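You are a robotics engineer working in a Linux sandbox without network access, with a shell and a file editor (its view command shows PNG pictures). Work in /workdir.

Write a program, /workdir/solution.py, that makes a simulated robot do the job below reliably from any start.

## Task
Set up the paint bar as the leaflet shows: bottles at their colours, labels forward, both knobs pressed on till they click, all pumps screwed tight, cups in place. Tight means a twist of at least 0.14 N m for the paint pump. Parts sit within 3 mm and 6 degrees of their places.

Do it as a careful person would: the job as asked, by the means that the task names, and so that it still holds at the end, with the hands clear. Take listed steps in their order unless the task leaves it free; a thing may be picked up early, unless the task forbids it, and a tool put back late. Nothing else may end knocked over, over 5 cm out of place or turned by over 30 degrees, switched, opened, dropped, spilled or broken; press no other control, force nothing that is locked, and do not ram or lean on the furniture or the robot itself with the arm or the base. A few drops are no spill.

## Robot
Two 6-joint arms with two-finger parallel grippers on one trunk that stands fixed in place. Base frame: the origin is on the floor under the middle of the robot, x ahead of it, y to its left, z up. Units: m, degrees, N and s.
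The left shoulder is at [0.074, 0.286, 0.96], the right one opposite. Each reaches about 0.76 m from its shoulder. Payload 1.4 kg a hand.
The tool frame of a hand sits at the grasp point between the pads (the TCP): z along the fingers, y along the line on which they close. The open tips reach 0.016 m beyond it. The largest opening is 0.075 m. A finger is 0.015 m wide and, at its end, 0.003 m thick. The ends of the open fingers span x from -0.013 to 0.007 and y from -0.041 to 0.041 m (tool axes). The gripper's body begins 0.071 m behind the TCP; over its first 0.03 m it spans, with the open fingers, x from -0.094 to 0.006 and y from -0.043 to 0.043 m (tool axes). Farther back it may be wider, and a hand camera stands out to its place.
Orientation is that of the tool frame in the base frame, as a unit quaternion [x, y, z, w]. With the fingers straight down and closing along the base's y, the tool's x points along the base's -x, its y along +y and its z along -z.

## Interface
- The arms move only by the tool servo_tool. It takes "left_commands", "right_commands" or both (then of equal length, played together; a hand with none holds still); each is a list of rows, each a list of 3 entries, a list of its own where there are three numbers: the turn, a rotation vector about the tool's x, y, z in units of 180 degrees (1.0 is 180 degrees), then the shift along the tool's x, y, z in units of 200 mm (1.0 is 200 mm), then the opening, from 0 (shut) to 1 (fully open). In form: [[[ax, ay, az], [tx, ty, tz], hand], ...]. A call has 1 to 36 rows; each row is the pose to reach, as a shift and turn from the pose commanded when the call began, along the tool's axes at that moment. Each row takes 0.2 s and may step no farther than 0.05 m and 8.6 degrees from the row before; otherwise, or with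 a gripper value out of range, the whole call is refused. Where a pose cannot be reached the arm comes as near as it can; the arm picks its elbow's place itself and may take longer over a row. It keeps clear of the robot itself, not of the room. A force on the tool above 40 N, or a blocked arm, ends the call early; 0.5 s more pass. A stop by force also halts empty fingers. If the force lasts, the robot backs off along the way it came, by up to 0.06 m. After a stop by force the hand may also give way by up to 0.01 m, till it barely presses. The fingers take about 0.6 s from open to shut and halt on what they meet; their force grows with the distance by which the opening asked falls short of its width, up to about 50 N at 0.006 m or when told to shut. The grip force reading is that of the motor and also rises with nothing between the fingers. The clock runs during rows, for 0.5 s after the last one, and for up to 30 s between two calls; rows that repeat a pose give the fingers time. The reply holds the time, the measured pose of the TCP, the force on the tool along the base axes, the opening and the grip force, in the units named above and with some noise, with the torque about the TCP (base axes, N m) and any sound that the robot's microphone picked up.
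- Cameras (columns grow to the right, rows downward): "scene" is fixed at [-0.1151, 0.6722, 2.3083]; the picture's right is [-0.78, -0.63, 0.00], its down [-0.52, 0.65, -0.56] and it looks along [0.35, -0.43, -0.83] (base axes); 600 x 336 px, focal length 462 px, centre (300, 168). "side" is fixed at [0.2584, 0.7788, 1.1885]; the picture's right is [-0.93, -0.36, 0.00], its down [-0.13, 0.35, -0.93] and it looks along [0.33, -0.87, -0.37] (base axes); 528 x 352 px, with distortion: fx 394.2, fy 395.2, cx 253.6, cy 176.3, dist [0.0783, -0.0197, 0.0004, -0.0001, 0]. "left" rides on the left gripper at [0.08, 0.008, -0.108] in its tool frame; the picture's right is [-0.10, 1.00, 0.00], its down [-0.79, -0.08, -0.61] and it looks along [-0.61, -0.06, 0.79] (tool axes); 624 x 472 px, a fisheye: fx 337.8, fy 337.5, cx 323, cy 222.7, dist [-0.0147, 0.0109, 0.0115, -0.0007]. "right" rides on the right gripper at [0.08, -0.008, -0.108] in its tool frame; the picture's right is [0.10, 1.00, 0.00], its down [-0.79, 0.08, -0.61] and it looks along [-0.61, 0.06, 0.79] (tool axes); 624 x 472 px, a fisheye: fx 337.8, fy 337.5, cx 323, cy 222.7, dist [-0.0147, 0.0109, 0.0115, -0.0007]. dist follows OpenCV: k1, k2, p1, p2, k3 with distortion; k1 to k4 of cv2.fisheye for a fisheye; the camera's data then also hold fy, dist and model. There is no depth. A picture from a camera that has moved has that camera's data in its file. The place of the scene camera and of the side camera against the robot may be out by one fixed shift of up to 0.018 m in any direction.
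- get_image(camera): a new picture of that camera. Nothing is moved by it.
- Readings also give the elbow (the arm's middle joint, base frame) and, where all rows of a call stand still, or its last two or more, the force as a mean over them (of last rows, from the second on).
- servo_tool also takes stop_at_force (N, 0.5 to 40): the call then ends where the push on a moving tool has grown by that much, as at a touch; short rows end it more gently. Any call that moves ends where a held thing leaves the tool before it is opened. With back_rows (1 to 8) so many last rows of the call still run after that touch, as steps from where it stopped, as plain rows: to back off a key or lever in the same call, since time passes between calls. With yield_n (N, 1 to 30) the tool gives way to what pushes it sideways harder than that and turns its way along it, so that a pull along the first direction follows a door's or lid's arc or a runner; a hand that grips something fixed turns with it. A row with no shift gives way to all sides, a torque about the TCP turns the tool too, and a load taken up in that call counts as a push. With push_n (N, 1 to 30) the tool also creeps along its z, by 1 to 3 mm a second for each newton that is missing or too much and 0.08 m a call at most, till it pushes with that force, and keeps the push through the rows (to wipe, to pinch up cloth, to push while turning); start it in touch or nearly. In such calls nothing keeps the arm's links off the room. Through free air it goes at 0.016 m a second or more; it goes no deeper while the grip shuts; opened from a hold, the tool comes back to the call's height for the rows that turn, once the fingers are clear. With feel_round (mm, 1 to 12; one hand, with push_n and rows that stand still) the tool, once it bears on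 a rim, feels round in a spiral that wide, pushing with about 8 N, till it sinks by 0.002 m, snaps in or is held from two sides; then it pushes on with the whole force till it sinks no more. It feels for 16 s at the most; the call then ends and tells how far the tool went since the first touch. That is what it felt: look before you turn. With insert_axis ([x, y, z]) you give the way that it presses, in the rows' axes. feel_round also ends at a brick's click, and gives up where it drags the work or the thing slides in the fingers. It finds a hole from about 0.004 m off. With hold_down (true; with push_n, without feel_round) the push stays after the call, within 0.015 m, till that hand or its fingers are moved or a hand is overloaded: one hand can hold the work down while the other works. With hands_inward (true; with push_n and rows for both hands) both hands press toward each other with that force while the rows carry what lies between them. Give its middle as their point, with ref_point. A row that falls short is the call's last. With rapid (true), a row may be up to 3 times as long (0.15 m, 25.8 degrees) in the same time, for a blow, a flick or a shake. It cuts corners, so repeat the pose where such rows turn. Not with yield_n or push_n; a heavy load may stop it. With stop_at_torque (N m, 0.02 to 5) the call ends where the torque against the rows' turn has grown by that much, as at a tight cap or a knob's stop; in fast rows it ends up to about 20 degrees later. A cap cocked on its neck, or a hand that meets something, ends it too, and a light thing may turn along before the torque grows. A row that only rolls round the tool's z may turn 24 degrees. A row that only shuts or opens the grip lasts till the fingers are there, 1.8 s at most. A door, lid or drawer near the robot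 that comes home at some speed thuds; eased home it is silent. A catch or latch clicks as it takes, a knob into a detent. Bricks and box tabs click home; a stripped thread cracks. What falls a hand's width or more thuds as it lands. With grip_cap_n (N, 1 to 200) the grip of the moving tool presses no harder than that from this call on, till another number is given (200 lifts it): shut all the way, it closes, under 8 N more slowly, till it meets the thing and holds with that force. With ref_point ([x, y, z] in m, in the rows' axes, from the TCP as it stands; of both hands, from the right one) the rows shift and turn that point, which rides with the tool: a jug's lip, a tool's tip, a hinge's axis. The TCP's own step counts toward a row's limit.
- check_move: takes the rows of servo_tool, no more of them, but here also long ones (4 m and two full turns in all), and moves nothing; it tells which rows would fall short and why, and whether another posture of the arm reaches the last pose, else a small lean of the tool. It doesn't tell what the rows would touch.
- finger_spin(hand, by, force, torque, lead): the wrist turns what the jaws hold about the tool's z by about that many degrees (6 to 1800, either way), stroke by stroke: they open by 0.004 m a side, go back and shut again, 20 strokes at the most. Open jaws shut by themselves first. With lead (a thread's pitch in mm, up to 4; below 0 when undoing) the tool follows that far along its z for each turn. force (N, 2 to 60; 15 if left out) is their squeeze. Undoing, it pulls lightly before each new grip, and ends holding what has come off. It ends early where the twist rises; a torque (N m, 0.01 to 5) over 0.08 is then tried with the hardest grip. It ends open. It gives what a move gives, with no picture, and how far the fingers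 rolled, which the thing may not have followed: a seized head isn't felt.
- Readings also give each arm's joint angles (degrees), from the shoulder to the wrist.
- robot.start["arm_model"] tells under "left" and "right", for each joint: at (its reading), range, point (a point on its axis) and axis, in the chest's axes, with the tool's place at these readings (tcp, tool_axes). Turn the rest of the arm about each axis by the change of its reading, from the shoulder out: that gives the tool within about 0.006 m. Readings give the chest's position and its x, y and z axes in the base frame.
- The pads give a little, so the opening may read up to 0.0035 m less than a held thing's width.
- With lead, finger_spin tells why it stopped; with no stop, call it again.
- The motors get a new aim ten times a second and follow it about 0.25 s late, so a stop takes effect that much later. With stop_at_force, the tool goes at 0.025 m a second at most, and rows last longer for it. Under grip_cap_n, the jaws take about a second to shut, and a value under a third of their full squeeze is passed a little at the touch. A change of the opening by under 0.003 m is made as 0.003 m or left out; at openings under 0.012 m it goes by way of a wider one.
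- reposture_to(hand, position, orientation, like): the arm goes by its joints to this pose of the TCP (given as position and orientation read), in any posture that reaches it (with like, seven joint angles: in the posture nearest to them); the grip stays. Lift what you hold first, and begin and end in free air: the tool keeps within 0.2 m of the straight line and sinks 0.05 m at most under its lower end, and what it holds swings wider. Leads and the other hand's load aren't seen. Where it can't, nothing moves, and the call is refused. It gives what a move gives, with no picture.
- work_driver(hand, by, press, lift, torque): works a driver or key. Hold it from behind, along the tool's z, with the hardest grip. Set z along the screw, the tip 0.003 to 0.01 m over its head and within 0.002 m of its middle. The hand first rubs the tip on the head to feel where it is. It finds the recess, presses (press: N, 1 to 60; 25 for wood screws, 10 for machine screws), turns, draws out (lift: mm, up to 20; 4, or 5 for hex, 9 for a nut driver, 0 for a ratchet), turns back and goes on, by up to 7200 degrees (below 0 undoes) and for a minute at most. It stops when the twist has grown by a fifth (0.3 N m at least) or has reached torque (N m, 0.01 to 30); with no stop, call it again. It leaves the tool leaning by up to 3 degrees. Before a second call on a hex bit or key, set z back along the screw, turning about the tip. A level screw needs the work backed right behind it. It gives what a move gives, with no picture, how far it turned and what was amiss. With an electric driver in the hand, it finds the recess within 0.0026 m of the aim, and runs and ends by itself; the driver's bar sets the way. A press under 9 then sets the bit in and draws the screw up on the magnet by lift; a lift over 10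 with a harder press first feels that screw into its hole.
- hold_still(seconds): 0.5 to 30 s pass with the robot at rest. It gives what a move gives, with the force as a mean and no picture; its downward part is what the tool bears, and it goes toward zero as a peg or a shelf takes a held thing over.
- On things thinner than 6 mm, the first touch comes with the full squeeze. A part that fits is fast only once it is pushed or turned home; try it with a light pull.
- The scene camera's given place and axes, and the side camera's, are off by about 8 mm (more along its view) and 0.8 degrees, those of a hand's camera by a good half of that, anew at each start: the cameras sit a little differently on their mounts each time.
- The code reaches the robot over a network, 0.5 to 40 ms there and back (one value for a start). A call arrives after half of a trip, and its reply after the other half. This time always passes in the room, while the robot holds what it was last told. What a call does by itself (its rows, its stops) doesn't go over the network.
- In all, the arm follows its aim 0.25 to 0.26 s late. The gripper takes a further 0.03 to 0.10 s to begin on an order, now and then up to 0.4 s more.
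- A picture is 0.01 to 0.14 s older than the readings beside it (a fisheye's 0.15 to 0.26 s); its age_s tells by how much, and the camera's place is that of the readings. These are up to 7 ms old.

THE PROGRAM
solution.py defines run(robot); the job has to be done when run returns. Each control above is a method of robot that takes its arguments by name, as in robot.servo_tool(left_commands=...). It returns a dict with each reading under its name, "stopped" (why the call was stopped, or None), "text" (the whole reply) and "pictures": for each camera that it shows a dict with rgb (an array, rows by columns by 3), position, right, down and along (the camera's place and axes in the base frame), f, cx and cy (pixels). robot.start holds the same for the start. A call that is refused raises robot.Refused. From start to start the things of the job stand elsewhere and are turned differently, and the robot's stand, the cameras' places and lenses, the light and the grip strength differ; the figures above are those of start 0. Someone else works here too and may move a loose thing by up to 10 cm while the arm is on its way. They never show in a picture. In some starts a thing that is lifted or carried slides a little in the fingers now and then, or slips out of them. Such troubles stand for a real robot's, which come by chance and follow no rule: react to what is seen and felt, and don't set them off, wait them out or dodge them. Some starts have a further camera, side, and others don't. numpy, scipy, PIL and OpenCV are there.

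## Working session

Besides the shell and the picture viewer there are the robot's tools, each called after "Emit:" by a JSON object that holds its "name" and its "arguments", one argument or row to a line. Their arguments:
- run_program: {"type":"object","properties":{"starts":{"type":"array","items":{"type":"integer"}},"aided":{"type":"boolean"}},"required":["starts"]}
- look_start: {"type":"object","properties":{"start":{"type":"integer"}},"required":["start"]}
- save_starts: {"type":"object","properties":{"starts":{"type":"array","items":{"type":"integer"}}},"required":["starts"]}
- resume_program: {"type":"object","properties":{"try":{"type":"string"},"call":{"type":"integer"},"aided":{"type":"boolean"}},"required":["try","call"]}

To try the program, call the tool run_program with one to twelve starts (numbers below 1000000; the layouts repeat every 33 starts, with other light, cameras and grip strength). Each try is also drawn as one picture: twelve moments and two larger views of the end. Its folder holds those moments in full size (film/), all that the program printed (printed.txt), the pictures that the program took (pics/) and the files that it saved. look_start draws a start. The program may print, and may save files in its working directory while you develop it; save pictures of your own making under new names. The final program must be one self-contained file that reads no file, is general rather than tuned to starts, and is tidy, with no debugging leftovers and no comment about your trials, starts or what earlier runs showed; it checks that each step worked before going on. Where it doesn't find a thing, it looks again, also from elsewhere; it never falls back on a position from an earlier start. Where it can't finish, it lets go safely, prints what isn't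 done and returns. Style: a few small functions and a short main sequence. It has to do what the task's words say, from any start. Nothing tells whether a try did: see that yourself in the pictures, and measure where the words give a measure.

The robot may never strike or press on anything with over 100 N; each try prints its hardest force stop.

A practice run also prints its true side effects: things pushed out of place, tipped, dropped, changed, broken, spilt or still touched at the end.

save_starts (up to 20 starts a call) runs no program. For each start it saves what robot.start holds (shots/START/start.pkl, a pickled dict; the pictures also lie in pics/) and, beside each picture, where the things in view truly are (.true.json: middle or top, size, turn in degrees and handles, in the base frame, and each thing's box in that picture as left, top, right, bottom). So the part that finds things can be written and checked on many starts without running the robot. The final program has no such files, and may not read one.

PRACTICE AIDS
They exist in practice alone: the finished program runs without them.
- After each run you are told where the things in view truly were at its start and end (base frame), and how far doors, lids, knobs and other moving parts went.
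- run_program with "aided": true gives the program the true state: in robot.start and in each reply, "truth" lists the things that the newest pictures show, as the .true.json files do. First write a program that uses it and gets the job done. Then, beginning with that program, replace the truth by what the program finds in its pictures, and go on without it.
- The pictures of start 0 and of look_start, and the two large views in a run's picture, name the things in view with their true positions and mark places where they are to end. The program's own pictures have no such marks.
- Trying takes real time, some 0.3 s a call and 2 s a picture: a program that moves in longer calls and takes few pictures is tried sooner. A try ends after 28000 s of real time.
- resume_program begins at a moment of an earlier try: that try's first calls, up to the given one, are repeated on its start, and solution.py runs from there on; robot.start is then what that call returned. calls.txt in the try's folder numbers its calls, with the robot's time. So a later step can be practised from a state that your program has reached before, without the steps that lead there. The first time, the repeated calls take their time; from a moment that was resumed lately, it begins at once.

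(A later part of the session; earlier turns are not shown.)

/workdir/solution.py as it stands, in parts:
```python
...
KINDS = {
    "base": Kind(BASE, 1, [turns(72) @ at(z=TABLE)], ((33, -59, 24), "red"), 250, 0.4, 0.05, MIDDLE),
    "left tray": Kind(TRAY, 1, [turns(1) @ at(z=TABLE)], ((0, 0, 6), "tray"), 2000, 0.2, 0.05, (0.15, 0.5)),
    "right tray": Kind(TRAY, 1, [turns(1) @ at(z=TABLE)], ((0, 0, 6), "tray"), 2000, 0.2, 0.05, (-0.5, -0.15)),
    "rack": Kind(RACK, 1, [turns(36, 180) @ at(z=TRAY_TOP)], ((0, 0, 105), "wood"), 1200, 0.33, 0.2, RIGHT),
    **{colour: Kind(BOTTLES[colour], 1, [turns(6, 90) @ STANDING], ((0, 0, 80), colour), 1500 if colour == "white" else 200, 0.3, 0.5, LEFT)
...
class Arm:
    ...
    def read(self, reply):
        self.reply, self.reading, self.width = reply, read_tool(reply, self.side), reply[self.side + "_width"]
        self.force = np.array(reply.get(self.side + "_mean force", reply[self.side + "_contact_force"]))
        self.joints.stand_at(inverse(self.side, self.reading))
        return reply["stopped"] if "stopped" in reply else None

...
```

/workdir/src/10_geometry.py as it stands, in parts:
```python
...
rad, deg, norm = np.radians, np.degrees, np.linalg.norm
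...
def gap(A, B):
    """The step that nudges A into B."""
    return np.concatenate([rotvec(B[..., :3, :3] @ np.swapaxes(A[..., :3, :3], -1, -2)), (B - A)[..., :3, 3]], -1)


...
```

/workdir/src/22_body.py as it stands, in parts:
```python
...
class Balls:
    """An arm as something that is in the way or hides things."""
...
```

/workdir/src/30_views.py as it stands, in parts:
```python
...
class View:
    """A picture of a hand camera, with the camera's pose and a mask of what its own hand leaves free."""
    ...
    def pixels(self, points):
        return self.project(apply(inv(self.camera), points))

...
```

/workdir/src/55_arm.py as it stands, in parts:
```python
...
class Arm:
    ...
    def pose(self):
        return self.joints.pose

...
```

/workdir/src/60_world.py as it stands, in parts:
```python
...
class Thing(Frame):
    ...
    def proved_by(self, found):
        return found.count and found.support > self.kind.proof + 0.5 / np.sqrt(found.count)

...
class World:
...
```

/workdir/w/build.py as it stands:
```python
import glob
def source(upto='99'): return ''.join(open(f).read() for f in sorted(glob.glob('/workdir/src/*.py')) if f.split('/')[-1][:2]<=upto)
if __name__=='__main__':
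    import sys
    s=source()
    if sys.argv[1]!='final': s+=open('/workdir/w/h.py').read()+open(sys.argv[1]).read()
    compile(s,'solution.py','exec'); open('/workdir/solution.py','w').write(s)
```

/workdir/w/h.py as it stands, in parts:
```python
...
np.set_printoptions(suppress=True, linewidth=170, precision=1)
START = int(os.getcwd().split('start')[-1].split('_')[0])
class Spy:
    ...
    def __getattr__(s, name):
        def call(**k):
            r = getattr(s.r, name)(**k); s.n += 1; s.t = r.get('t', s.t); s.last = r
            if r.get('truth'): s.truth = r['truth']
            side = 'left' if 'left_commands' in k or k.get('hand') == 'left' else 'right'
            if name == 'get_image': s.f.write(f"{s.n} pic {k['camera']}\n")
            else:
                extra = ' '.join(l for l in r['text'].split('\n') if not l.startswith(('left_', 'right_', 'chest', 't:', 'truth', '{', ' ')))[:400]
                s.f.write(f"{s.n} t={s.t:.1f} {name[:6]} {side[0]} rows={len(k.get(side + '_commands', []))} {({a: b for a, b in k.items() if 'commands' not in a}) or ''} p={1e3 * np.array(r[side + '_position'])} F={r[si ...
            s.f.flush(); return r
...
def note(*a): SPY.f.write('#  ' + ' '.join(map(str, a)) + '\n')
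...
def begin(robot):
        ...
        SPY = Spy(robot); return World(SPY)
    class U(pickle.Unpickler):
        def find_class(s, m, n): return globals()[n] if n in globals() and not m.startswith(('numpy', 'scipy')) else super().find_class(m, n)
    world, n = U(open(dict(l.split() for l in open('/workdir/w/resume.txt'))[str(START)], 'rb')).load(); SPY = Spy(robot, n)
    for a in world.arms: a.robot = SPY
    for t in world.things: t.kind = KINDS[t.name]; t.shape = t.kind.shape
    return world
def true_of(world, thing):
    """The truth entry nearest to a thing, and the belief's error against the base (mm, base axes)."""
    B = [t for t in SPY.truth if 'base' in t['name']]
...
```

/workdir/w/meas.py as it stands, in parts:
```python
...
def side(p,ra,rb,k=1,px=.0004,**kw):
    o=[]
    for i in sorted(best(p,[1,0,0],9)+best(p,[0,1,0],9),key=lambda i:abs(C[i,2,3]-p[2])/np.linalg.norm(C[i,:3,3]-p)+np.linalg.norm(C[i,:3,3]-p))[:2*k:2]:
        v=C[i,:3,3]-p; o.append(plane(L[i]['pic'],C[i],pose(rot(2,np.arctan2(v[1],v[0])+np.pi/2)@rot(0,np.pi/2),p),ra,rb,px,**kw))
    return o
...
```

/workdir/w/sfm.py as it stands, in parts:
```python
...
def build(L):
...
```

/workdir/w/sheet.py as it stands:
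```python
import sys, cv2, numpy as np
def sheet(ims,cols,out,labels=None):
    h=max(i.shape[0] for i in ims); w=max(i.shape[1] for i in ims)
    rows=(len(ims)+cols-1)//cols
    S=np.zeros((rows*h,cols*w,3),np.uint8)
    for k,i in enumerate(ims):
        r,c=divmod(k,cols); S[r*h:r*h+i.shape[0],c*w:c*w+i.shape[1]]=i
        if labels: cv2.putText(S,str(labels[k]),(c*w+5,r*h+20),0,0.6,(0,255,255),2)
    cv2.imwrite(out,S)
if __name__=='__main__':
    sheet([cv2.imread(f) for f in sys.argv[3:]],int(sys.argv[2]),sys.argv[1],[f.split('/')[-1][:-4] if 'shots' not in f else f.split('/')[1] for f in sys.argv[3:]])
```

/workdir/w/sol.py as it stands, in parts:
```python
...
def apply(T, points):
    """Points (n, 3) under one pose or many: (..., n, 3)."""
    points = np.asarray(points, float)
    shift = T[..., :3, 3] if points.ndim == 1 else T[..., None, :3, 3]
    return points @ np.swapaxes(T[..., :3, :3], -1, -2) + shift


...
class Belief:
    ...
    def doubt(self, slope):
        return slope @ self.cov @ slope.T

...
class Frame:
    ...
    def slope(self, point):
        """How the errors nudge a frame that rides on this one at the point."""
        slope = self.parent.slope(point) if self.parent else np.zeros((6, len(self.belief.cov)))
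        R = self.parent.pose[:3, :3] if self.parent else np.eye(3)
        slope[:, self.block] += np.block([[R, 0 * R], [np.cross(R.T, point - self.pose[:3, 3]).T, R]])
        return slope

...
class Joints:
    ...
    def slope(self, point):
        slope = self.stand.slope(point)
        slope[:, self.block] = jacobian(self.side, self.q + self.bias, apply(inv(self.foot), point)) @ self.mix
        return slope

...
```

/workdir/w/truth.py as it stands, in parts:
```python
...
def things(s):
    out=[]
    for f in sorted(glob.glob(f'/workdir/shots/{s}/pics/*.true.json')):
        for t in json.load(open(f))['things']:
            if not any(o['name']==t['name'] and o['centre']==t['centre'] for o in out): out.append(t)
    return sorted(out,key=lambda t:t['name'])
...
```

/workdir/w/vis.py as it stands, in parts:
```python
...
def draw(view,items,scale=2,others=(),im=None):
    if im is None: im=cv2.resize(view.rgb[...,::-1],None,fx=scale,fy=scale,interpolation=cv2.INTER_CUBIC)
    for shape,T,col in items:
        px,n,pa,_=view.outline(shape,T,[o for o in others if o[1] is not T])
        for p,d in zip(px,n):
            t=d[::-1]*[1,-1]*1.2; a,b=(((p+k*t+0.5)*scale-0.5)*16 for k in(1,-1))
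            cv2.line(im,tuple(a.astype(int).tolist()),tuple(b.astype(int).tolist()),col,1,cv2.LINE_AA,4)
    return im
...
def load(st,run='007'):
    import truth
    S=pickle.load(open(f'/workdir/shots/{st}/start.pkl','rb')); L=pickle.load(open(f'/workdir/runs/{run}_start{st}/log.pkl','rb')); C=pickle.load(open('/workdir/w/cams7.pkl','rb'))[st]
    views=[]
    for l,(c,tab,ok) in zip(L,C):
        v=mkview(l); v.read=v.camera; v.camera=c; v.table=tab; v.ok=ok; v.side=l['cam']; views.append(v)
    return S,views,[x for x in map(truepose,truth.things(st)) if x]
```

Emit:
{"name": "run_program", "arguments": {
  "starts": [0,13,22,27],
  "aided": true
}}

```text
start 0: the program crashed; ended at 47 s after 50 calls; force stops 0; side effects: none; picture: runs/009_start0/film.png
truly, at the start (base frame, m): paint bar base middle [0.553, -0.079, 0.816], turned -95.0 degrees; white paint bottle middle [0.726, 0.201, 0.808], turned -83.0 degrees; portion cup middle [0.46, 0.313, 0.762], turned -90.0 degrees; yellow paint bottle middle [0.535, 0.225, 0.814], turned -94.0 degrees; portion cup middle [0.457, 0.204, 0.762], turned 136.0 degrees; red paint bottle middle [0.717, 0.285, 0.808], turned -167.0 degrees; portion cup middle [0.39, 0.313, 0.762], turned -90.0 degrees; blue paint bottle middle [0.535, 0.313, 0.814], turned -96.0 degrees; portion cup middle [0.372, 0.199, 0.762], turned 154.0 degrees; neck plate middle [0.511, -0.309, 0.758], turned 2.0 degrees; cup rail middle [0.51, 0.137, 0.754], turned 0.0 degrees; paint pump middle [0.424, -0.411, 0.761], turned -14.0 degrees; paint pump middle [0.486, -0.473, 0.823], turned 2.0 degrees; paint pump middle [0.591, -0.43, 0.761], turned -67.0 degrees; paint pump middle [0.727, -0.374, 0.755], turned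 -25.0 degrees; post knob middle [0.463, -0.357, 0.755], turned 37.0 degrees
truly, at the end (base frame, m): paint bar base middle [0.553, -0.079, 0.816], turned -95.0 degrees; white paint bottle middle [0.726, 0.201, 0.808], turned -83.0 degrees; portion cup middle [0.46, 0.313, 0.762], turned -90.0 degrees; yellow paint bottle middle [0.535, 0.225, 0.814], turned -94.0 degrees; portion cup middle [0.457, 0.204, 0.762], turned 136.0 degrees; red paint bottle middle [0.717, 0.285, 0.808], turned -167.0 degrees; portion cup middle [0.39, 0.313, 0.762], turned -90.0 degrees; blue paint bottle middle [0.535, 0.313, 0.814], turned -96.0 degrees; portion cup middle [0.372, 0.199, 0.762], turned 154.0 degrees; neck plate middle [0.511, -0.309, 0.758], turned 2.0 degrees; cup rail middle [0.51, 0.137, 0.754], turned 0.0 degrees; paint pump middle [0.424, -0.411, 0.761], turned -14.0 degrees; paint pump middle [0.486, -0.473, 0.823], turned 2.0 degrees; paint pump middle [0.591, -0.43, 0.761], turned -67.0 degrees; paint pump middle [0.727, -0.374, 0.755], turned -25.0 degrees; post knob middle [0.463, -0.357, 0.755], turned 37.0 degrees
Traceback (most recent call last):
  File "solution.py", line 1611, in run
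    survey(world); save(world, 'survey')
                   ~~~~^^^^^^^^^^^^^^^^^
  File "solution.py", line 1575, in save
    pickle.dump((world, SPY.n), open(f'ck_{tag}.pkl', 'wb'))
    ~~~~~~~~~~~^^^^^^^^^^^^^^^^^^^^^^^^^^^^^^^^^^^^^^^^^^^^^
_pickle.PicklingError: Can't pickle <class '<run_path>.World'>: import of module '<run_path>' failed

start 13: the program crashed; ended at 45 s after 50 calls; force stops 0; side effects: none; picture: runs/009_start13/film.png
truly, at the start (base frame, m): paint bar base middle [0.491, 0.194, 0.816], turned 155.0 degrees; white paint bottle middle [0.625, 0.475, 0.814], turned -85.0 degrees; portion cup middle [0.458, 0.589, 0.762], turned 152.0 degrees; yellow paint bottle middle [0.524, 0.468, 0.814], turned -179.0 degrees; portion cup middle [0.46, 0.483, 0.762], turned -90.0 degrees; red paint bottle middle [0.717, 0.513, 0.808], turned -136.0 degrees; portion cup middle [0.39, 0.563, 0.762], turned -90.0 degrees; blue paint bottle middle [0.535, 0.563, 0.814], turned -96.0 degrees; portion cup middle [0.372, 0.465, 0.762], turned 33.0 degrees; neck plate middle [0.511, -0.048, 0.758], turned 0.0 degrees; cup rail middle [0.51, 0.387, 0.754], turned 0.0 degrees; paint pump middle [0.418, -0.235, 0.761], turned -168.0 degrees; paint pump middle [0.479, -0.21, 0.823], turned 0.0 degrees; paint pump middle [0.533, -0.254, 0.761], turned 123.0 degrees; paint pump middle [0.662, -0.176, 0.761], turned -78.0 degrees; post knob middle [0.397, -0.147, 0.755], turned -88.0 degrees
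truly, at the end (base frame, m): paint bar base middle [0.491, 0.194, 0.816], turned 155.0 degrees; white paint bottle middle [0.625, 0.475, 0.814], turned -85.0 degrees; portion cup middle [0.458, 0.589, 0.762], turned 152.0 degrees; yellow paint bottle middle [0.524, 0.468, 0.814], turned -179.0 degrees; portion cup middle [0.46, 0.483, 0.762], turned -90.0 degrees; red paint bottle middle [0.717, 0.513, 0.808], turned -136.0 degrees; portion cup middle [0.39, 0.563, 0.762], turned -90.0 degrees; blue paint bottle middle [0.535, 0.563, 0.814], turned -96.0 degrees; portion cup middle [0.372, 0.465, 0.762], turned 33.0 degrees; neck plate middle [0.511, -0.048, 0.758], turned 0.0 degrees; cup rail middle [0.51, 0.387, 0.754], turned 0.0 degrees; paint pump middle [0.418, -0.235, 0.761], turned -168.0 degrees; paint pump middle [0.479, -0.21, 0.823], turned 0.0 degrees; paint pump middle [0.533, -0.254, 0.761], turned 123.0 degrees; paint pump middle [0.662, -0.176, 0.761], turned -78.0 degrees; post knob middle [0.397, -0.147, 0.755], turned -88.0 degrees
Traceback (most recent call last):
  File "solution.py", line 1611, in run
    survey(world); save(world, 'survey')
                   ~~~~^^^^^^^^^^^^^^^^^
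  File "solution.py", line 1575, in save
    pickle.dump((world, SPY.n), open(f'ck_{tag}.pkl', 'wb'))
    ~~~~~~~~~~~^^^^^^^^^^^^^^^^^^^^^^^^^^^^^^^^^^^^^^^^^^^^^
_pickle.PicklingError: Can't pickle <class '<run_path>.World'>: import of module '<run_path>' failed

start 22: the program crashed; ended at 45 s after 50 calls; force stops 0; side effects: none; picture: runs/009_start22/film.png
truly, at the start (base frame, m): paint bar base middle [0.543, -0.079, 0.816], turned -86.0 degrees; white paint bottle middle [0.718, 0.222, 0.808], turned 26.0 degrees; portion cup middle [0.46, 0.313, 0.762], turned -90.0 degrees; yellow paint bottle middle [0.533, 0.215, 0.814], turned -154.0 degrees; portion cup middle [0.46, 0.233, 0.762], turned -90.0 degrees; red paint bottle middle [0.625, 0.313, 0.814], turned -87.0 degrees; portion cup middle [0.403, 0.304, 0.762], turned -169.0 degrees; blue paint bottle middle [0.535, 0.313, 0.814], turned -96.0 degrees; portion cup middle [0.39, 0.233, 0.762], turned -90.0 degrees; neck plate middle [0.522, -0.312, 0.758], turned -2.0 degrees; cup rail middle [0.51, 0.137, 0.754], turned 0.0 degrees; paint pump middle [0.385, -0.431, 0.758], turned -158.0 degrees; paint pump middle [0.5, -0.445, 0.761], turned -95.0 degrees; paint pump middle [0.573, -0.509, 0.761], turned -107.0 degrees; paint pump middle [0.641, -0.407, 0.761], turned -54.0 degrees; post knob middle [0.414, -0.377, 0.761], turned -92.0 degrees
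truly, at the end (base frame, m): paint bar base middle [0.543, -0.079, 0.816], turned -86.0 degrees; white paint bottle middle [0.718, 0.222, 0.808], turned 26.0 degrees; portion cup middle [0.46, 0.313, 0.762], turned -90.0 degrees; yellow paint bottle middle [0.533, 0.215, 0.814], turned -154.0 degrees; portion cup middle [0.46, 0.233, 0.762], turned -90.0 degrees; red paint bottle middle [0.625, 0.313, 0.814], turned -87.0 degrees; portion cup middle [0.403, 0.304, 0.762], turned -169.0 degrees; blue paint bottle middle [0.535, 0.313, 0.814], turned -96.0 degrees; portion cup middle [0.39, 0.233, 0.762], turned -90.0 degrees; neck plate middle [0.522, -0.312, 0.758], turned -2.0 degrees; cup rail middle [0.51, 0.137, 0.754], turned 0.0 degrees; paint pump middle [0.385, -0.431, 0.758], turned -158.0 degrees; paint pump middle [0.5, -0.445, 0.761], turned -95.0 degrees; paint pump middle [0.573, -0.509, 0.761], turned -107.0 degrees; paint pump middle [0.641, -0.407, 0.761], turned -54.0 degrees; post knob middle [0.414, -0.377, 0.761], turned -92.0 degrees
Traceback (most recent call last):
  File "solution.py", line 1611, in run
    survey(world); save(world, 'survey')
                   ~~~~^^^^^^^^^^^^^^^^^
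  File "solution.py", line 1575, in save
    pickle.dump((world, SPY.n), open(f'ck_{tag}.pkl', 'wb'))
    ~~~~~~~~~~~^^^^^^^^^^^^^^^^^^^^^^^^^^^^^^^^^^^^^^^^^^^^^
_pickle.PicklingError: Can't pickle <class '<run_path>.World'>: import of module '<run_path>' failed

start 27: the program crashed; ended at 46 s after 50 calls; force stops 0; side effects: none; picture: runs/009_start27/film.png
truly, at the start (base frame, m): paint bar base middle [0.539, 0.071, 0.816], turned -86.0 degrees; white paint bottle middle [0.615, 0.36, 0.814], turned 7.0 degrees; portion cup middle [0.435, 0.462, 0.762], turned -88.0 degrees; yellow paint bottle middle [0.513, 0.376, 0.814], turned -92.0 degrees; portion cup middle [0.437, 0.382, 0.762], turned -88.0 degrees; red paint bottle middle [0.704, 0.363, 0.808], turned 112.0 degrees; portion cup middle [0.365, 0.46, 0.762], turned -88.0 degrees; blue paint bottle middle [0.51, 0.464, 0.814], turned -94.0 degrees; portion cup middle [0.367, 0.38, 0.762], turned -88.0 degrees; neck plate middle [0.511, -0.148, 0.758], turned 0.0 degrees; cup rail middle [0.447, 0.283, 0.754], turned -177.0 degrees; paint pump middle [0.509, -0.409, 0.757], turned -113.0 degrees; paint pump middle [0.495, -0.363, 0.758], turned -93.0 degrees; paint pump middle [0.532, -0.273, 0.761], turned -78.0 degrees; paint pump middle [0.626, -0.253, 0.761], turned -132.0 degrees; post knob middle [0.454, -0.192, 0.755], turned 59.0 degrees
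truly, at the end (base frame, m): paint bar base middle [0.539, 0.071, 0.816], turned -86.0 degrees; white paint bottle middle [0.615, 0.36, 0.814], turned 7.0 degrees; portion cup middle [0.435, 0.462, 0.762], turned -88.0 degrees; yellow paint bottle middle [0.513, 0.376, 0.814], turned -92.0 degrees; portion cup middle [0.437, 0.382, 0.762], turned -88.0 degrees; red paint bottle middle [0.704, 0.363, 0.808], turned 112.0 degrees; portion cup middle [0.365, 0.46, 0.762], turned -88.0 degrees; blue paint bottle middle [0.51, 0.464, 0.814], turned -94.0 degrees; portion cup middle [0.367, 0.38, 0.762], turned -88.0 degrees; neck plate middle [0.511, -0.148, 0.758], turned 0.0 degrees; cup rail middle [0.447, 0.283, 0.754], turned -177.0 degrees; paint pump middle [0.509, -0.409, 0.757], turned -113.0 degrees; paint pump middle [0.495, -0.363, 0.758], turned -93.0 degrees; paint pump middle [0.532, -0.273, 0.761], turned -78.0 degrees; paint pump middle [0.626, -0.253, 0.761], turned -132.0 degrees; post knob middle [0.454, -0.192, 0.755], turned 59.0 degrees
Traceback (most recent call last):
  File "solution.py", line 1611, in run
    survey(world); save(world, 'survey')
                   ~~~~^^^^^^^^^^^^^^^^^
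  File "solution.py", line 1575, in save
    pickle.dump((world, SPY.n), open(f'ck_{tag}.pkl', 'wb'))
    ~~~~~~~~~~~^^^^^^^^^^^^^^^^^^^^^^^^^^^^^^^^^^^^^^^^^^^^^
_pickle.PicklingError: Can't pickle <class '<run_path>.World'>: import of module '<run_path>' failed
```

```bash
cd /workdir; python - <<'E'
p='w/build.py'; s=open(p).read()
s=s.replace("s+=open('/workdir/w/h.py').read()+open(sys.argv[1]).read()","s='''__name__ = 'sol'\nimport sys\nclass _M:\n    def __getattr__(s, n):\n        if n not in globals(): raise AttributeError(n)\n        return globals()[n]\nsys.modules['sol'] = _M()\n'''+s+open('/workdir/w/h.py').read()+open(sys.argv[1]).read()")
open(p,'w').write(s)
p='w/vis.py'; s=open(p).read()
s+='''
class U(pickle.Unpickler):
    def find_class(s,m,n): return globals()[n] if m in('sol','vis') else super().find_class(m,n)
def ck(run,st,tag):
    W,n=U(open(f'/workdir/runs/{int(run):03d}_start{st}/ck_{tag}.pkl','rb')).load()
    for t in W.things: t.kind=KINDS[t.name]; t.shape=t.kind.shape
    return W
'''
open(p,'w').write(s)
E
python w/build.py w/e1.py; mkdir -p /tmp/x_start0; cd /tmp/x_start0; cat > t.py <<'E'
import runpy,pickle
g=runpy.run_path('/workdir/solution.py')['run'].__globals__
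class R: start=pickle.load(open('/workdir/shots/0/start.pkl','rb'))
w=g['begin'](R()); w.things.append(g['Thing'](w.belief,'cup',g['at'](),g['spread'](1,1))); g['save'](w,'a')
E
python t.py; cat /workdir/runs/009_start0/log.txt | head -5 | cut -c1-300; tail -2 /workdir/runs/009_start0/calls.txt; tail -1 /workdir/runs/009_start0/log.txt | cut -c1-100
```

```text
1 t=3.8 servo_ l rows=16  p=[ 267.4  473.1 1030.5] F=[1.7, 0.2, 1.2] M=[0.0, 0.01, 0.03] w=75.0  left joints allow a turn about the tool's z of: [100.0, -140.0]
2 t=5.1 servo_ r rows=4  p=[ 266.9 -473.4 1025.7] F=[0.7, -0.9, -0.9] M=[0.0, -0.02, 0.01] w=75.0  right joints allow a turn about the tool's z of: [140.0, -100.0]
3 t=6.7 servo_ l rows=5  p=[ 323.8  348.5 1030.1] F=[0.4, 0.6, 0.4] M=[-0.01, -0.01, -0.01] w=75.0  left joints allow a turn about the tool's z of: [130.0, -110.0]
4 t=7.4 servo_ l rows=1  p=[ 323.8  348.4 1030.1] F=[0.7, 1.1, -0.1] M=[0.0, -0.03, 0.05] w=75.0  left joints allow a turn about the tool's z of: [130.0, -110.0]
5 pic left
49 47.3 s servo_tool
50 47.3 s get_image
50 pic rightTraceback (most recent call last):
  File "/tmp/x_start0/t.py", line 4, in <module>
    w=g['begin'](R()); w.things.append(g['Thing'](w.belief,'cup',g['at'](),g['spread'](1,1))); g['save'](w,'a')
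                                                                                               ~~~~~~~~~^^^^^^^
  File "/workdir/solution.py", line 1582, in save
    pickle.dump((world, SPY.n), open(f'ck_{tag}.pkl', 'wb'))
    ~~~~~~~~~~~^^^^^^^^^^^^^^^^^^^^^^^^^^^^^^^^^^^^^^^^^^^^^
_pickle.PicklingError: Can't pickle <class '<run_path>.Kind'>: import of module '<run_path>' failed
```

```bash
cd /workdir; sed -i "s/^START = int/for _v in list(globals().values()):\n    if isinstance(_v, type) and _v.__module__ == '<run_path>': _v.__module__ = 'sol'\nSTART = int/" w/h.py; sed -i "s/('left_', 'right_', 'chest'/('left', 'right', 'chest'/" w/h.py; python w/build.py w/e1.py; cd /tmp/x_start0; python t.py
```

```text
[a] call 0 t=0 cpu=1
```

Emit:
{"name": "run_program", "arguments": {
  "starts": [0,13,22],
  "aided": true
}}

```text
start 0: the program ran to its end; ended at 134 s after 103 calls; force stops 0; side effects: none; picture: runs/010_start0/film.png
truly, at the start (base frame, m): paint bar base middle [0.553, -0.079, 0.816], turned -95.0 degrees; white paint bottle middle [0.726, 0.201, 0.808], turned -83.0 degrees; portion cup middle [0.46, 0.313, 0.762], turned -90.0 degrees; yellow paint bottle middle [0.535, 0.225, 0.814], turned -94.0 degrees; portion cup middle [0.457, 0.204, 0.762], turned 136.0 degrees; red paint bottle middle [0.717, 0.285, 0.808], turned -167.0 degrees; portion cup middle [0.39, 0.313, 0.762], turned -90.0 degrees; blue paint bottle middle [0.535, 0.313, 0.814], turned -96.0 degrees; portion cup middle [0.372, 0.199, 0.762], turned 154.0 degrees; neck plate middle [0.511, -0.309, 0.758], turned 2.0 degrees; cup rail middle [0.51, 0.137, 0.754], turned 0.0 degrees; paint pump middle [0.424, -0.411, 0.761], turned -14.0 degrees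; paint pump middle [0.486, -0.473, 0.823], turned 2.0 degrees; paint pump middle [0.591, -0.43, 0.761], turned -67.0 degrees; paint pump middle [0.727, -0.374, 0.755], turned -25.0 degrees; post knob middle [0.463, -0.357, 0.755], turned 37.0 degrees
truly, at the end (base frame, m): paint bar base middle [0.424, -0.088, 0.816], turned -93.0 degrees; white paint bottle middle [0.726, 0.201, 0.808], turned -83.0 degrees; portion cup middle [0.46, 0.313, 0.762], turned -90.0 degrees; yellow paint bottle middle [0.535, 0.225, 0.814], turned -94.0 degrees; portion cup middle [0.457, 0.204, 0.762], turned 136.0 degrees; red paint bottle middle [0.717, 0.285, 0.808], turned -167.0 degrees; portion cup middle [0.39, 0.313, 0.762], turned -90.0 degrees; blue paint bottle middle [0.535, 0.313, 0.814], turned -96.0 degrees; portion cup middle [0.372, 0.199, 0.762], turned 154.0 degrees; neck plate middle [0.511, -0.309, 0.758], turned 2.0 degrees; cup rail middle [0.51, 0.137, 0.754], turned 0.0 degrees; paint pump middle [0.424, -0.411, 0.761], turned -14.0 degrees; paint pump middle [0.486, -0.473, 0.823], turned 2.0 degrees; paint pump middle [0.591, -0.43, 0.761], turned -67.0 degrees; paint pump middle [0.727, -0.374, 0.755], turned -25.0 degrees; post knob middle [0.463, -0.357, 0.755], turned 37.0 degrees
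[survey] call 50 t=47 cpu=23
missing []
[base] call 92 t=114 cpu=24
base [418.2 -89.2 740.3] -92.8
white plan left 2.3 True tilt 60 signs [ 4.7 -0.8  0.  -0.6]
TROUBLE the white is not where it was

start 13: the program ran to its end; ended at 273 s after 255 calls; force stops 0; side effects: none; picture: runs/010_start13/film.png
truly, at the start (base frame, m): paint bar base middle [0.491, 0.194, 0.816], turned 155.0 degrees; white paint bottle middle [0.625, 0.475, 0.814], turned -85.0 degrees; portion cup middle [0.458, 0.589, 0.762], turned 152.0 degrees; yellow paint bottle middle [0.524, 0.468, 0.814], turned -179.0 degrees; portion cup middle [0.46, 0.483, 0.762], turned -90.0 degrees; red paint bottle middle [0.717, 0.513, 0.808], turned -136.0 degrees; portion cup middle [0.39, 0.563, 0.762], turned -90.0 degrees; blue paint bottle middle [0.535, 0.563, 0.814], turned -96.0 degrees; portion cup middle [0.372, 0.465, 0.762], turned 33.0 degrees; neck plate middle [0.511, -0.048, 0.758], turned 0.0 degrees; cup rail middle [0.51, 0.387, 0.754], turned 0.0 degrees; paint pump middle [0.418, -0.235, 0.761], turned -168.0 degrees; paint pump middle [0.479, -0.21, 0.823], turned 0.0 degrees; paint pump middle [0.533, -0.254, 0.761], turned 123.0 degrees; paint pump middle [0.662, -0.176, 0.761], turned -78.0 degrees; post knob middle [0.397, -0.147, 0.755], turned -88.0 degrees
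truly, at the end (base frame, m): paint bar base middle [0.386, 0.175, 0.816], turned -95.0 degrees; white paint bottle middle [0.366, 0.277, 0.788], turned -95.0 degrees; portion cup middle [0.458, 0.589, 0.762], turned 152.0 degrees; yellow paint bottle middle [0.42, 0.204, 0.816], turned -95.0 degrees; portion cup middle [0.46, 0.483, 0.762], turned -90.0 degrees; red paint bottle middle [0.717, 0.513, 0.808], turned -136.0 degrees; portion cup middle [0.39, 0.563, 0.762], turned -90.0 degrees; blue paint bottle middle [0.535, 0.563, 0.814], turned -96.0 degrees; portion cup middle [0.372, 0.465, 0.762], turned 33.0 degrees; neck plate middle [0.511, -0.048, 0.758], turned 0.0 degrees; cup rail middle [0.51, 0.387, 0.754], turned 0.0 degrees; paint pump middle [0.418, -0.235, 0.761], turned -168.0 degrees; paint pump middle [0.479, -0.21, 0.823], turned 0.0 degrees; paint pump middle [0.533, -0.254, 0.761], turned 123.0 degrees; paint pump middle [0.662, -0.176, 0.761], turned -78.0 degrees; post knob middle [0.397, -0.147, 0.755], turned -88.0 degrees
[survey] call 50 t=45 cpu=22
missing []
[base] call 139 t=164 cpu=25
base [383.2 175.4 740.2] -94.8
white plan left 1.8 True tilt 45 signs [ 2.6 -1.4  0.   0. ]
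lined white true [-96.9  28.7  96. ] yaw -2 tilt 2 z [0.767, 0.905] | mine [-97.9  30.5  96.6] yaw -0.2 tilt 0.1
stopped in row 2 (left hand): the force on the tool changed by as much as was asked; the commanded pose now lies on the row's line, as far along as the tool got height 13.3
down white true [-95.7  38.8  91. ] yaw -3 tilt 4 z [0.762, 0.901] | mine [-97.5  40.4  91.5] yaw -0.2 tilt 2.3
left white true [-99.9 -28.8  48. ] yaw 0 tilt 90 z [0.764, 0.812] | mine [-97.5  40.4  91.5] yaw -0.2 tilt 2.3
[white] call 197 t=212 cpu=26
yellow plan left 1.6 True tilt 30 signs [ 0.5 -4.1 -2.5  0. ]
lined yellow true [-31.9  31.3  98. ] yaw 0 tilt 0 z [0.77, 0.906] | mine [-32.6  31.1  98.2] yaw -0.1 tilt 0.1
stopped in row 3 (left hand): the force on the tool changed by as much as was asked; the commanded pose now lies on the row's line, as far along as the tool got height -1.8
down yellow true [-32.8  31.3  76. ] yaw 0 tilt 0 z [0.748, 0.884] | mine [-33.5  30.8  76.6] yaw -0.2 tilt 0.6
left yellow true [-31.9  31.3  76. ] yaw 0 tilt 0 z [0.748, 0.884] | mine [-35.9  30.7  75.7] yaw 0.1 tilt 1.9
[yellow] call 255 t=273 cpu=34

start 22: the program ran to its end; ended at 105 s after 84 calls; force stops 0; side effects: none; picture: runs/010_start22/film.png
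truly, at the start (base frame, m): paint bar base middle [0.543, -0.079, 0.816], turned -86.0 degrees; white paint bottle middle [0.718, 0.222, 0.808], turned 26.0 degrees; portion cup middle [0.46, 0.313, 0.762], turned -90.0 degrees; yellow paint bottle middle [0.533, 0.215, 0.814], turned -154.0 degrees; portion cup middle [0.46, 0.233, 0.762], turned -90.0 degrees; red paint bottle middle [0.625, 0.313, 0.814], turned -87.0 degrees; portion cup middle [0.403, 0.304, 0.762], turned -169.0 degrees; blue paint bottle middle [0.535, 0.313, 0.814], turned -96.0 degrees; portion cup middle [0.39, 0.233, 0.762], turned -90.0 degrees; neck plate middle [0.522, -0.312, 0.758], turned -2.0 degrees; cup rail middle [0.51, 0.137, 0.754], turned 0.0 degrees; paint pump middle [0.385, -0.431, 0.758], turned -158.0 degrees; paint pump middle [0.5, -0.445, 0.761], turned -95.0 degrees; paint pump middle [0.573, -0.509, 0.761], turned -107.0 degrees; paint pump middle [0.641, -0.407, 0.761], turned -54.0 degrees; post knob middle [0.414, -0.377, 0.761], turned -92.0 degrees
truly, at the end (base frame, m): paint bar base middle [0.42, -0.09, 0.816], turned -89.0 degrees; white paint bottle middle [0.718, 0.222, 0.808], turned 26.0 degrees; portion cup middle [0.46, 0.313, 0.762], turned -90.0 degrees; yellow paint bottle middle [0.533, 0.215, 0.814], turned -154.0 degrees; portion cup middle [0.46, 0.233, 0.762], turned -90.0 degrees; red paint bottle middle [0.625, 0.313, 0.814], turned -87.0 degrees; portion cup middle [0.403, 0.304, 0.762], turned -169.0 degrees; blue paint bottle middle [0.535, 0.313, 0.814], turned -96.0 degrees; portion cup middle [0.39, 0.233, 0.762], turned -90.0 degrees; neck plate middle [0.522, -0.312, 0.758], turned -2.0 degrees; cup rail middle [0.51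, 0.137, 0.754], turned 0.0 degrees; paint pump middle [0.385, -0.431, 0.758], turned -158.0 degrees; paint pump middle [0.5, -0.445, 0.761], turned -95.0 degrees; paint pump middle [0.573, -0.509, 0.761], turned -107.0 degrees; paint pump middle [0.641, -0.407, 0.761], turned -54.0 degrees; post knob middle [0.414, -0.377, 0.761], turned -92.0 degrees
[survey] call 50 t=45 cpu=21
missing []
[base] call 70 t=86 cpu=22
base [420.3 -94.  740.3] -89.6
white plan left 2.9 True tilt 60 signs [ 0.7  0.  -1.2 -3.3]
TROUBLE the white is not where it was
```

```bash
cd /workdir; sed -i "s/extra = .*/extra = ' '.join(l for l in r['text'].split('\\\\n') if not l.startswith(('left', 'right', 'chest', 't:', 'truth', '{', ' ', 'stopped')))[:400]/; s/{r.get('stopped') or ''}/{(r.get('stopped') or '')[:70]}/" w/h.py; cat > w/lg.sh <<'E'
#!/bin/bash
# lg.sh run start from to
awk -v a=$3 -v b=$4 '{if ($1+0>0) n=$1+0; if (n>=a && n<=b) print}' /workdir/runs/$(printf %03d $1)_start$2/log.txt | grep -v "rows=1  p" | grep -v " pic " | sed "s/servo_ //; s/left joints allow.*//; s/right joints allow.*//; s/ M=\[[^]]*\]/${M:+&}/; s/stop_at_force/saf/; s/  */ /g" | cut -c1-${W:-190}
E
chmod +x w/lg.sh; w/lg.sh 10 0 50 103; w/lg.sh 10 13 180 197
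```

```text
## [survey] call 50 t=47 cpu=23
## missing []
51 t=70.7 r rows=1 {'grip_cap_n': 200} p=[ 266.2 -476.3 1031.6] F=[-0.2, -0.4, 0.1] w=42.0 
52 t=74.4 r rows=16 p=[ 584.7 -185.7 963.4] F=[-0.5, -1.5, 1.1] w=42.0 
53 t=76.3 r rows=7 p=[564.7 -74.1 814.5] F=[-0.6, -1.0, 1.3] w=42.0 
60 t=80.3 r rows=2 p=[567.1 -71.8 798.9] F=[-1.2, -0.7, 0.2] w=42.0 
64 t=83.1 r rows=2 {'saf': 5} p=[581.7 -77.3 778.2] F=[-1.8, -0.9, 0.6] w=42.0 
65 t=84.5 r rows=1 {'grip_cap_n': 200} p=[582.4 -76.9 778.5] F=[-0.7, -1.4, 1.2] w=16.2 
66 t=88.0 r rows=15 p=[450.8 -80. 777.1] F=[0.6, 0.0, -0.3] w=16.3 
67 t=89.0 r rows=1 {'grip_cap_n': 200} p=[440.2 -81.5 772.2] F=[1.0, 0.0, 0.0] w=42.3 
68 t=90.1 r rows=3 p=[417.1 -80. 805. ] F=[1.4, 1.3, -0.2] w=42.3 
71 t=92.5 r rows=5 p=[413.8 -83.5 930.9] F=[0.9, -0.6, -0.6] w=42.3 
72 t=96.2 r rows=16 p=[ 269.2 -473.6 1027.5] F=[0.9, -0.6, 0.4] w=42.3 
73 t=97.2 r rows=1 {'grip_cap_n': 200} p=[ 268.9 -473.9 1027.6] F=[0.5, 0.1, -0.9] w=42.3 
74 t=99.8 r rows=10 p=[ 515.6 -358.4 1015.6] F=[-1.2, -0.8, -1.0] w=42.3 
75 t=102.7 r rows=12 p=[463.3 -82.8 816. ] F=[0.6, -0.1, 0.3] w=42.3 
82 t=106.7 r rows=2 p=[460.5 -79.6 799.8] F=[1.1, 1.2, -0.6] w=42.3 
86 t=109.5 r rows=2 {'saf': 5} p=[456.5 -82.2 773.1] F=[0.4, 0.3, 0.1] w=42.3 
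87 t=110.4 r rows=1 {'grip_cap_n': 200} p=[455.4 -82.6 771.8] F=[-2.0, -0.7, 1.1] w=16.4 
88 t=111.8 r rows=4 p=[452.8 -80.8 772.5] F=[3.5, -0.2, 2.5] w=16.4 
89 t=112.7 r rows=1 {'grip_cap_n': 200} p=[440.4 -79. 771.2] F=[0.1, -0.9, 0.1] w=42.3 
90 t=113.8 r rows=3 p=[433.7 -84.1 798.4] F=[1.5, 0.4, -0.4] w=42.3 
## [base] call 92 t=114 cpu=24
## base [418.2 -89.2 740.3] -92.8
93 t=116.6 r rows=7 p=[ 487.5 -204.9 940.2] F=[0.0, -0.6, -0.1] w=42.3 
94 t=119.7 r rows=13 p=[ 271.5 -477.4 1027.9] F=[1.0, 0.3, 0.5] w=42.3 
95 t=124.1 l rows=19 p=[653.3 144.7 967. ] F=[-3.1, 1.7, -0.2] w=75.0 
96 t=125.6 l rows=5 p=[692.4 154.2 853.8] F=[-2.8, 1.7, 1.1] w=75.0 
## white plan left 2.3 True tilt 60 signs [ 4.7 -0.8 0. -0.6]
99 t=127.7 l rows=1 {'grip_cap_n': 200} p=[694.3 154.1 853.4] F=[-1.2, 0.6, 0.3] w=50.0 
100 t=129.4 l rows=6 p=[723.5 76.3 963.5] F=[1.5, -0.9, -0.1] w=50.0 
101 t=133.7 l rows=19 p=[693.1 173. 889.8] F=[2.3, -0.6, 0.0] w=50.0 
## TROUBLE the white is not where it was
## lined white true [-96.9 28.7 96. ] yaw -2 tilt 2 z [0.767, 0.905] | mine [-97.9 30.5 96.6] yaw -0.2 tilt 0.1
191 t=209.0 l rows=2 {'saf': 4} p=[428.6 265.5 894.7] F=[-0.5, 0.0, 1.8] w=23.0 stopped in row 2 (left hand): the force on the tool changed by as much as was asked; the commanded pose now li
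## stopped in row 2 (left hand): the force on the tool changed by as much as was asked; the commanded pose now lies on the row's line, as far along as the tool got height 13.3
## down white true [-95.7 38.8 91. ] yaw -3 tilt 4 z [0.762, 0.901] | mine [-97.5 40.4 91.5] yaw -0.2 tilt 2.3
194 t=210.7 l rows=1 {'grip_cap_n': 200} p=[425.9 266.1 893.1] F=[-0.7, -0.9, 0.1] w=49.9 
195 t=211.8 l rows=3 p=[401. 249.5 914. ] F=[-0.3, 0.4, -0.2] w=49.9 
## left white true [-99.9 -28.8 48. ] yaw 0 tilt 90 z [0.764, 0.812] | mine [-97.5 40.4 91.5] yaw -0.2 tilt 2.3
## [white] call 197 t=212 cpu=26
```

```bash
cd /workdir; cat >> w/h.py <<'E'
_match, _look, FOUND = World.match, World.look, []
def _m(self, view, thing):
    before = thing.pose; f = _match(self, view, thing); FOUND.append((thing, f, before)); return f
def _l(self, arm, *things):
    FOUND.clear(); state = pickle.dumps([(t.name, t.pose, self.belief.doubt(t.slope(t.pose[:3, 3]) - arm.camera.slope(t.pose[:3, 3]))) for t in self.things]); r = _look(self, arm, *things); v = self.views[-1]
    pickle.dump((v.rgb, v.free, v.dist, v.focal, v.middle, v.table, v.camera, [(t.name, t.pose) for t in self.things], state, [(b.centres, b.radii) for b, _ in v.screens], arm.pose, arm.width), open(f'v_{SPY.n}.pkl', 'wb'))
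    note('look', SPY.n, arm.side[0], ' '.join('%s %.2f/%d%s(%.0f)' % (t.name[:3], f.support, f.count, '' if t.proved_by(f) else '!', 1e3 * norm(gap(b, f.pose)[3:])) for t, f, b in FOUND if f.count and (t in things or t.missed)))
    return r
World.match, World.look = _m, _l
E
cat > w/sv.py <<'E'
# sv.py run start calls... : overlay of belief on looks ; call:name crops round a thing
from vis import *
def getview(run,st,n):
    v=View.__new__(View); v.rgb,v.free,v.dist,v.focal,v.middle,v.table,v.camera,things,state,scr,v.tool,v.width=pickle.load(open(f'/workdir/runs/{int(run):03d}_start{st}/v_{n}.pkl','rb'))
    v.screens=[(Balls(*b),np.eye(4)) for b in scr]; v.things=things; v.before=pickle.loads(state); return v
def show(v,name=None,scale=1.5,half=80):
    S=[(KINDS[n].shape,T) for n,T in v.things if 'tray' not in n and n!='leaflet']
    if name: scale=450/(2*half)
    im=draw(v,[(s,T,(0,255,0)) for s,T in S],scale,S+v.screens)
    if name:
        c=min((apply(T,KINDS[n].shape.centre) for n,T in v.things if n==name),key=lambda p:norm(v.pixels(p)-(312,200))+300*norm(p-v.camera[:3,3])); c=(v.pixels(c)*scale).astype(int); h=225
        im=cv2.copyMakeBorder(im,h,h,h,h,0); c=np.clip(c,0,[im.shape[1]-2*h,im.shape[0]-2*h]); im=im[c[1]:c[1]+2*h,c[0]:c[0]+2*h]
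    return im
if __name__=='__main__':
    ims=[]; run,st=sys.argv[1:3]; labels=[]
    for a in sys.argv[3:]:
        if '/' in a: run,st=a.split('/'); continue
        n,*r=a.split(':'); ims.append(show(getview(run,st,n),r[0] if r else None,1.1,int(r[1]) if len(r)>1 else 80)); labels.append(f'{st}.{n}')
    sheet(ims,3 if ims[0].shape[1]==450 else 2,'/workdir/w/a.png',labels)
E
ls runs/010_start0/pics | tail -5; ls runs/010_start13/pics | sed -n '60,100p' | tr '\n' ' '
```

```text
108_right.png
115_left.json
115_left.png
121_left.json
121_left.png
121_left.png 125_left.json 125_left.png 135_left.json 135_left.png 144_left.json 144_left.png 148_left.json 148_left.png 152_left.json 152_left.png 161_left.json 161_left.png 165_left.json 165_left.png 171_left.json 171_left.png 174_left.json 174_left.png 178_left.json 178_left.png 186_left.json 186_left.png 193_left.json 193_left.png 195_right.json 195_right.png 201_left.json 201_left.png 203_right.json 203_right.png 209_left.json 209_left.png 212_right.json 212_right.png 219_right.json 219_right.png 223_right.json 223_right.png 230_left.json 230_left.png 
```

```bash
cd /workdir; python w/sheet.py w/a.png 2 runs/010_start0/pics/{115,121}_left.png runs/010_start13/pics/{209_left,212_right}.png
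```

```text
(no output)
```

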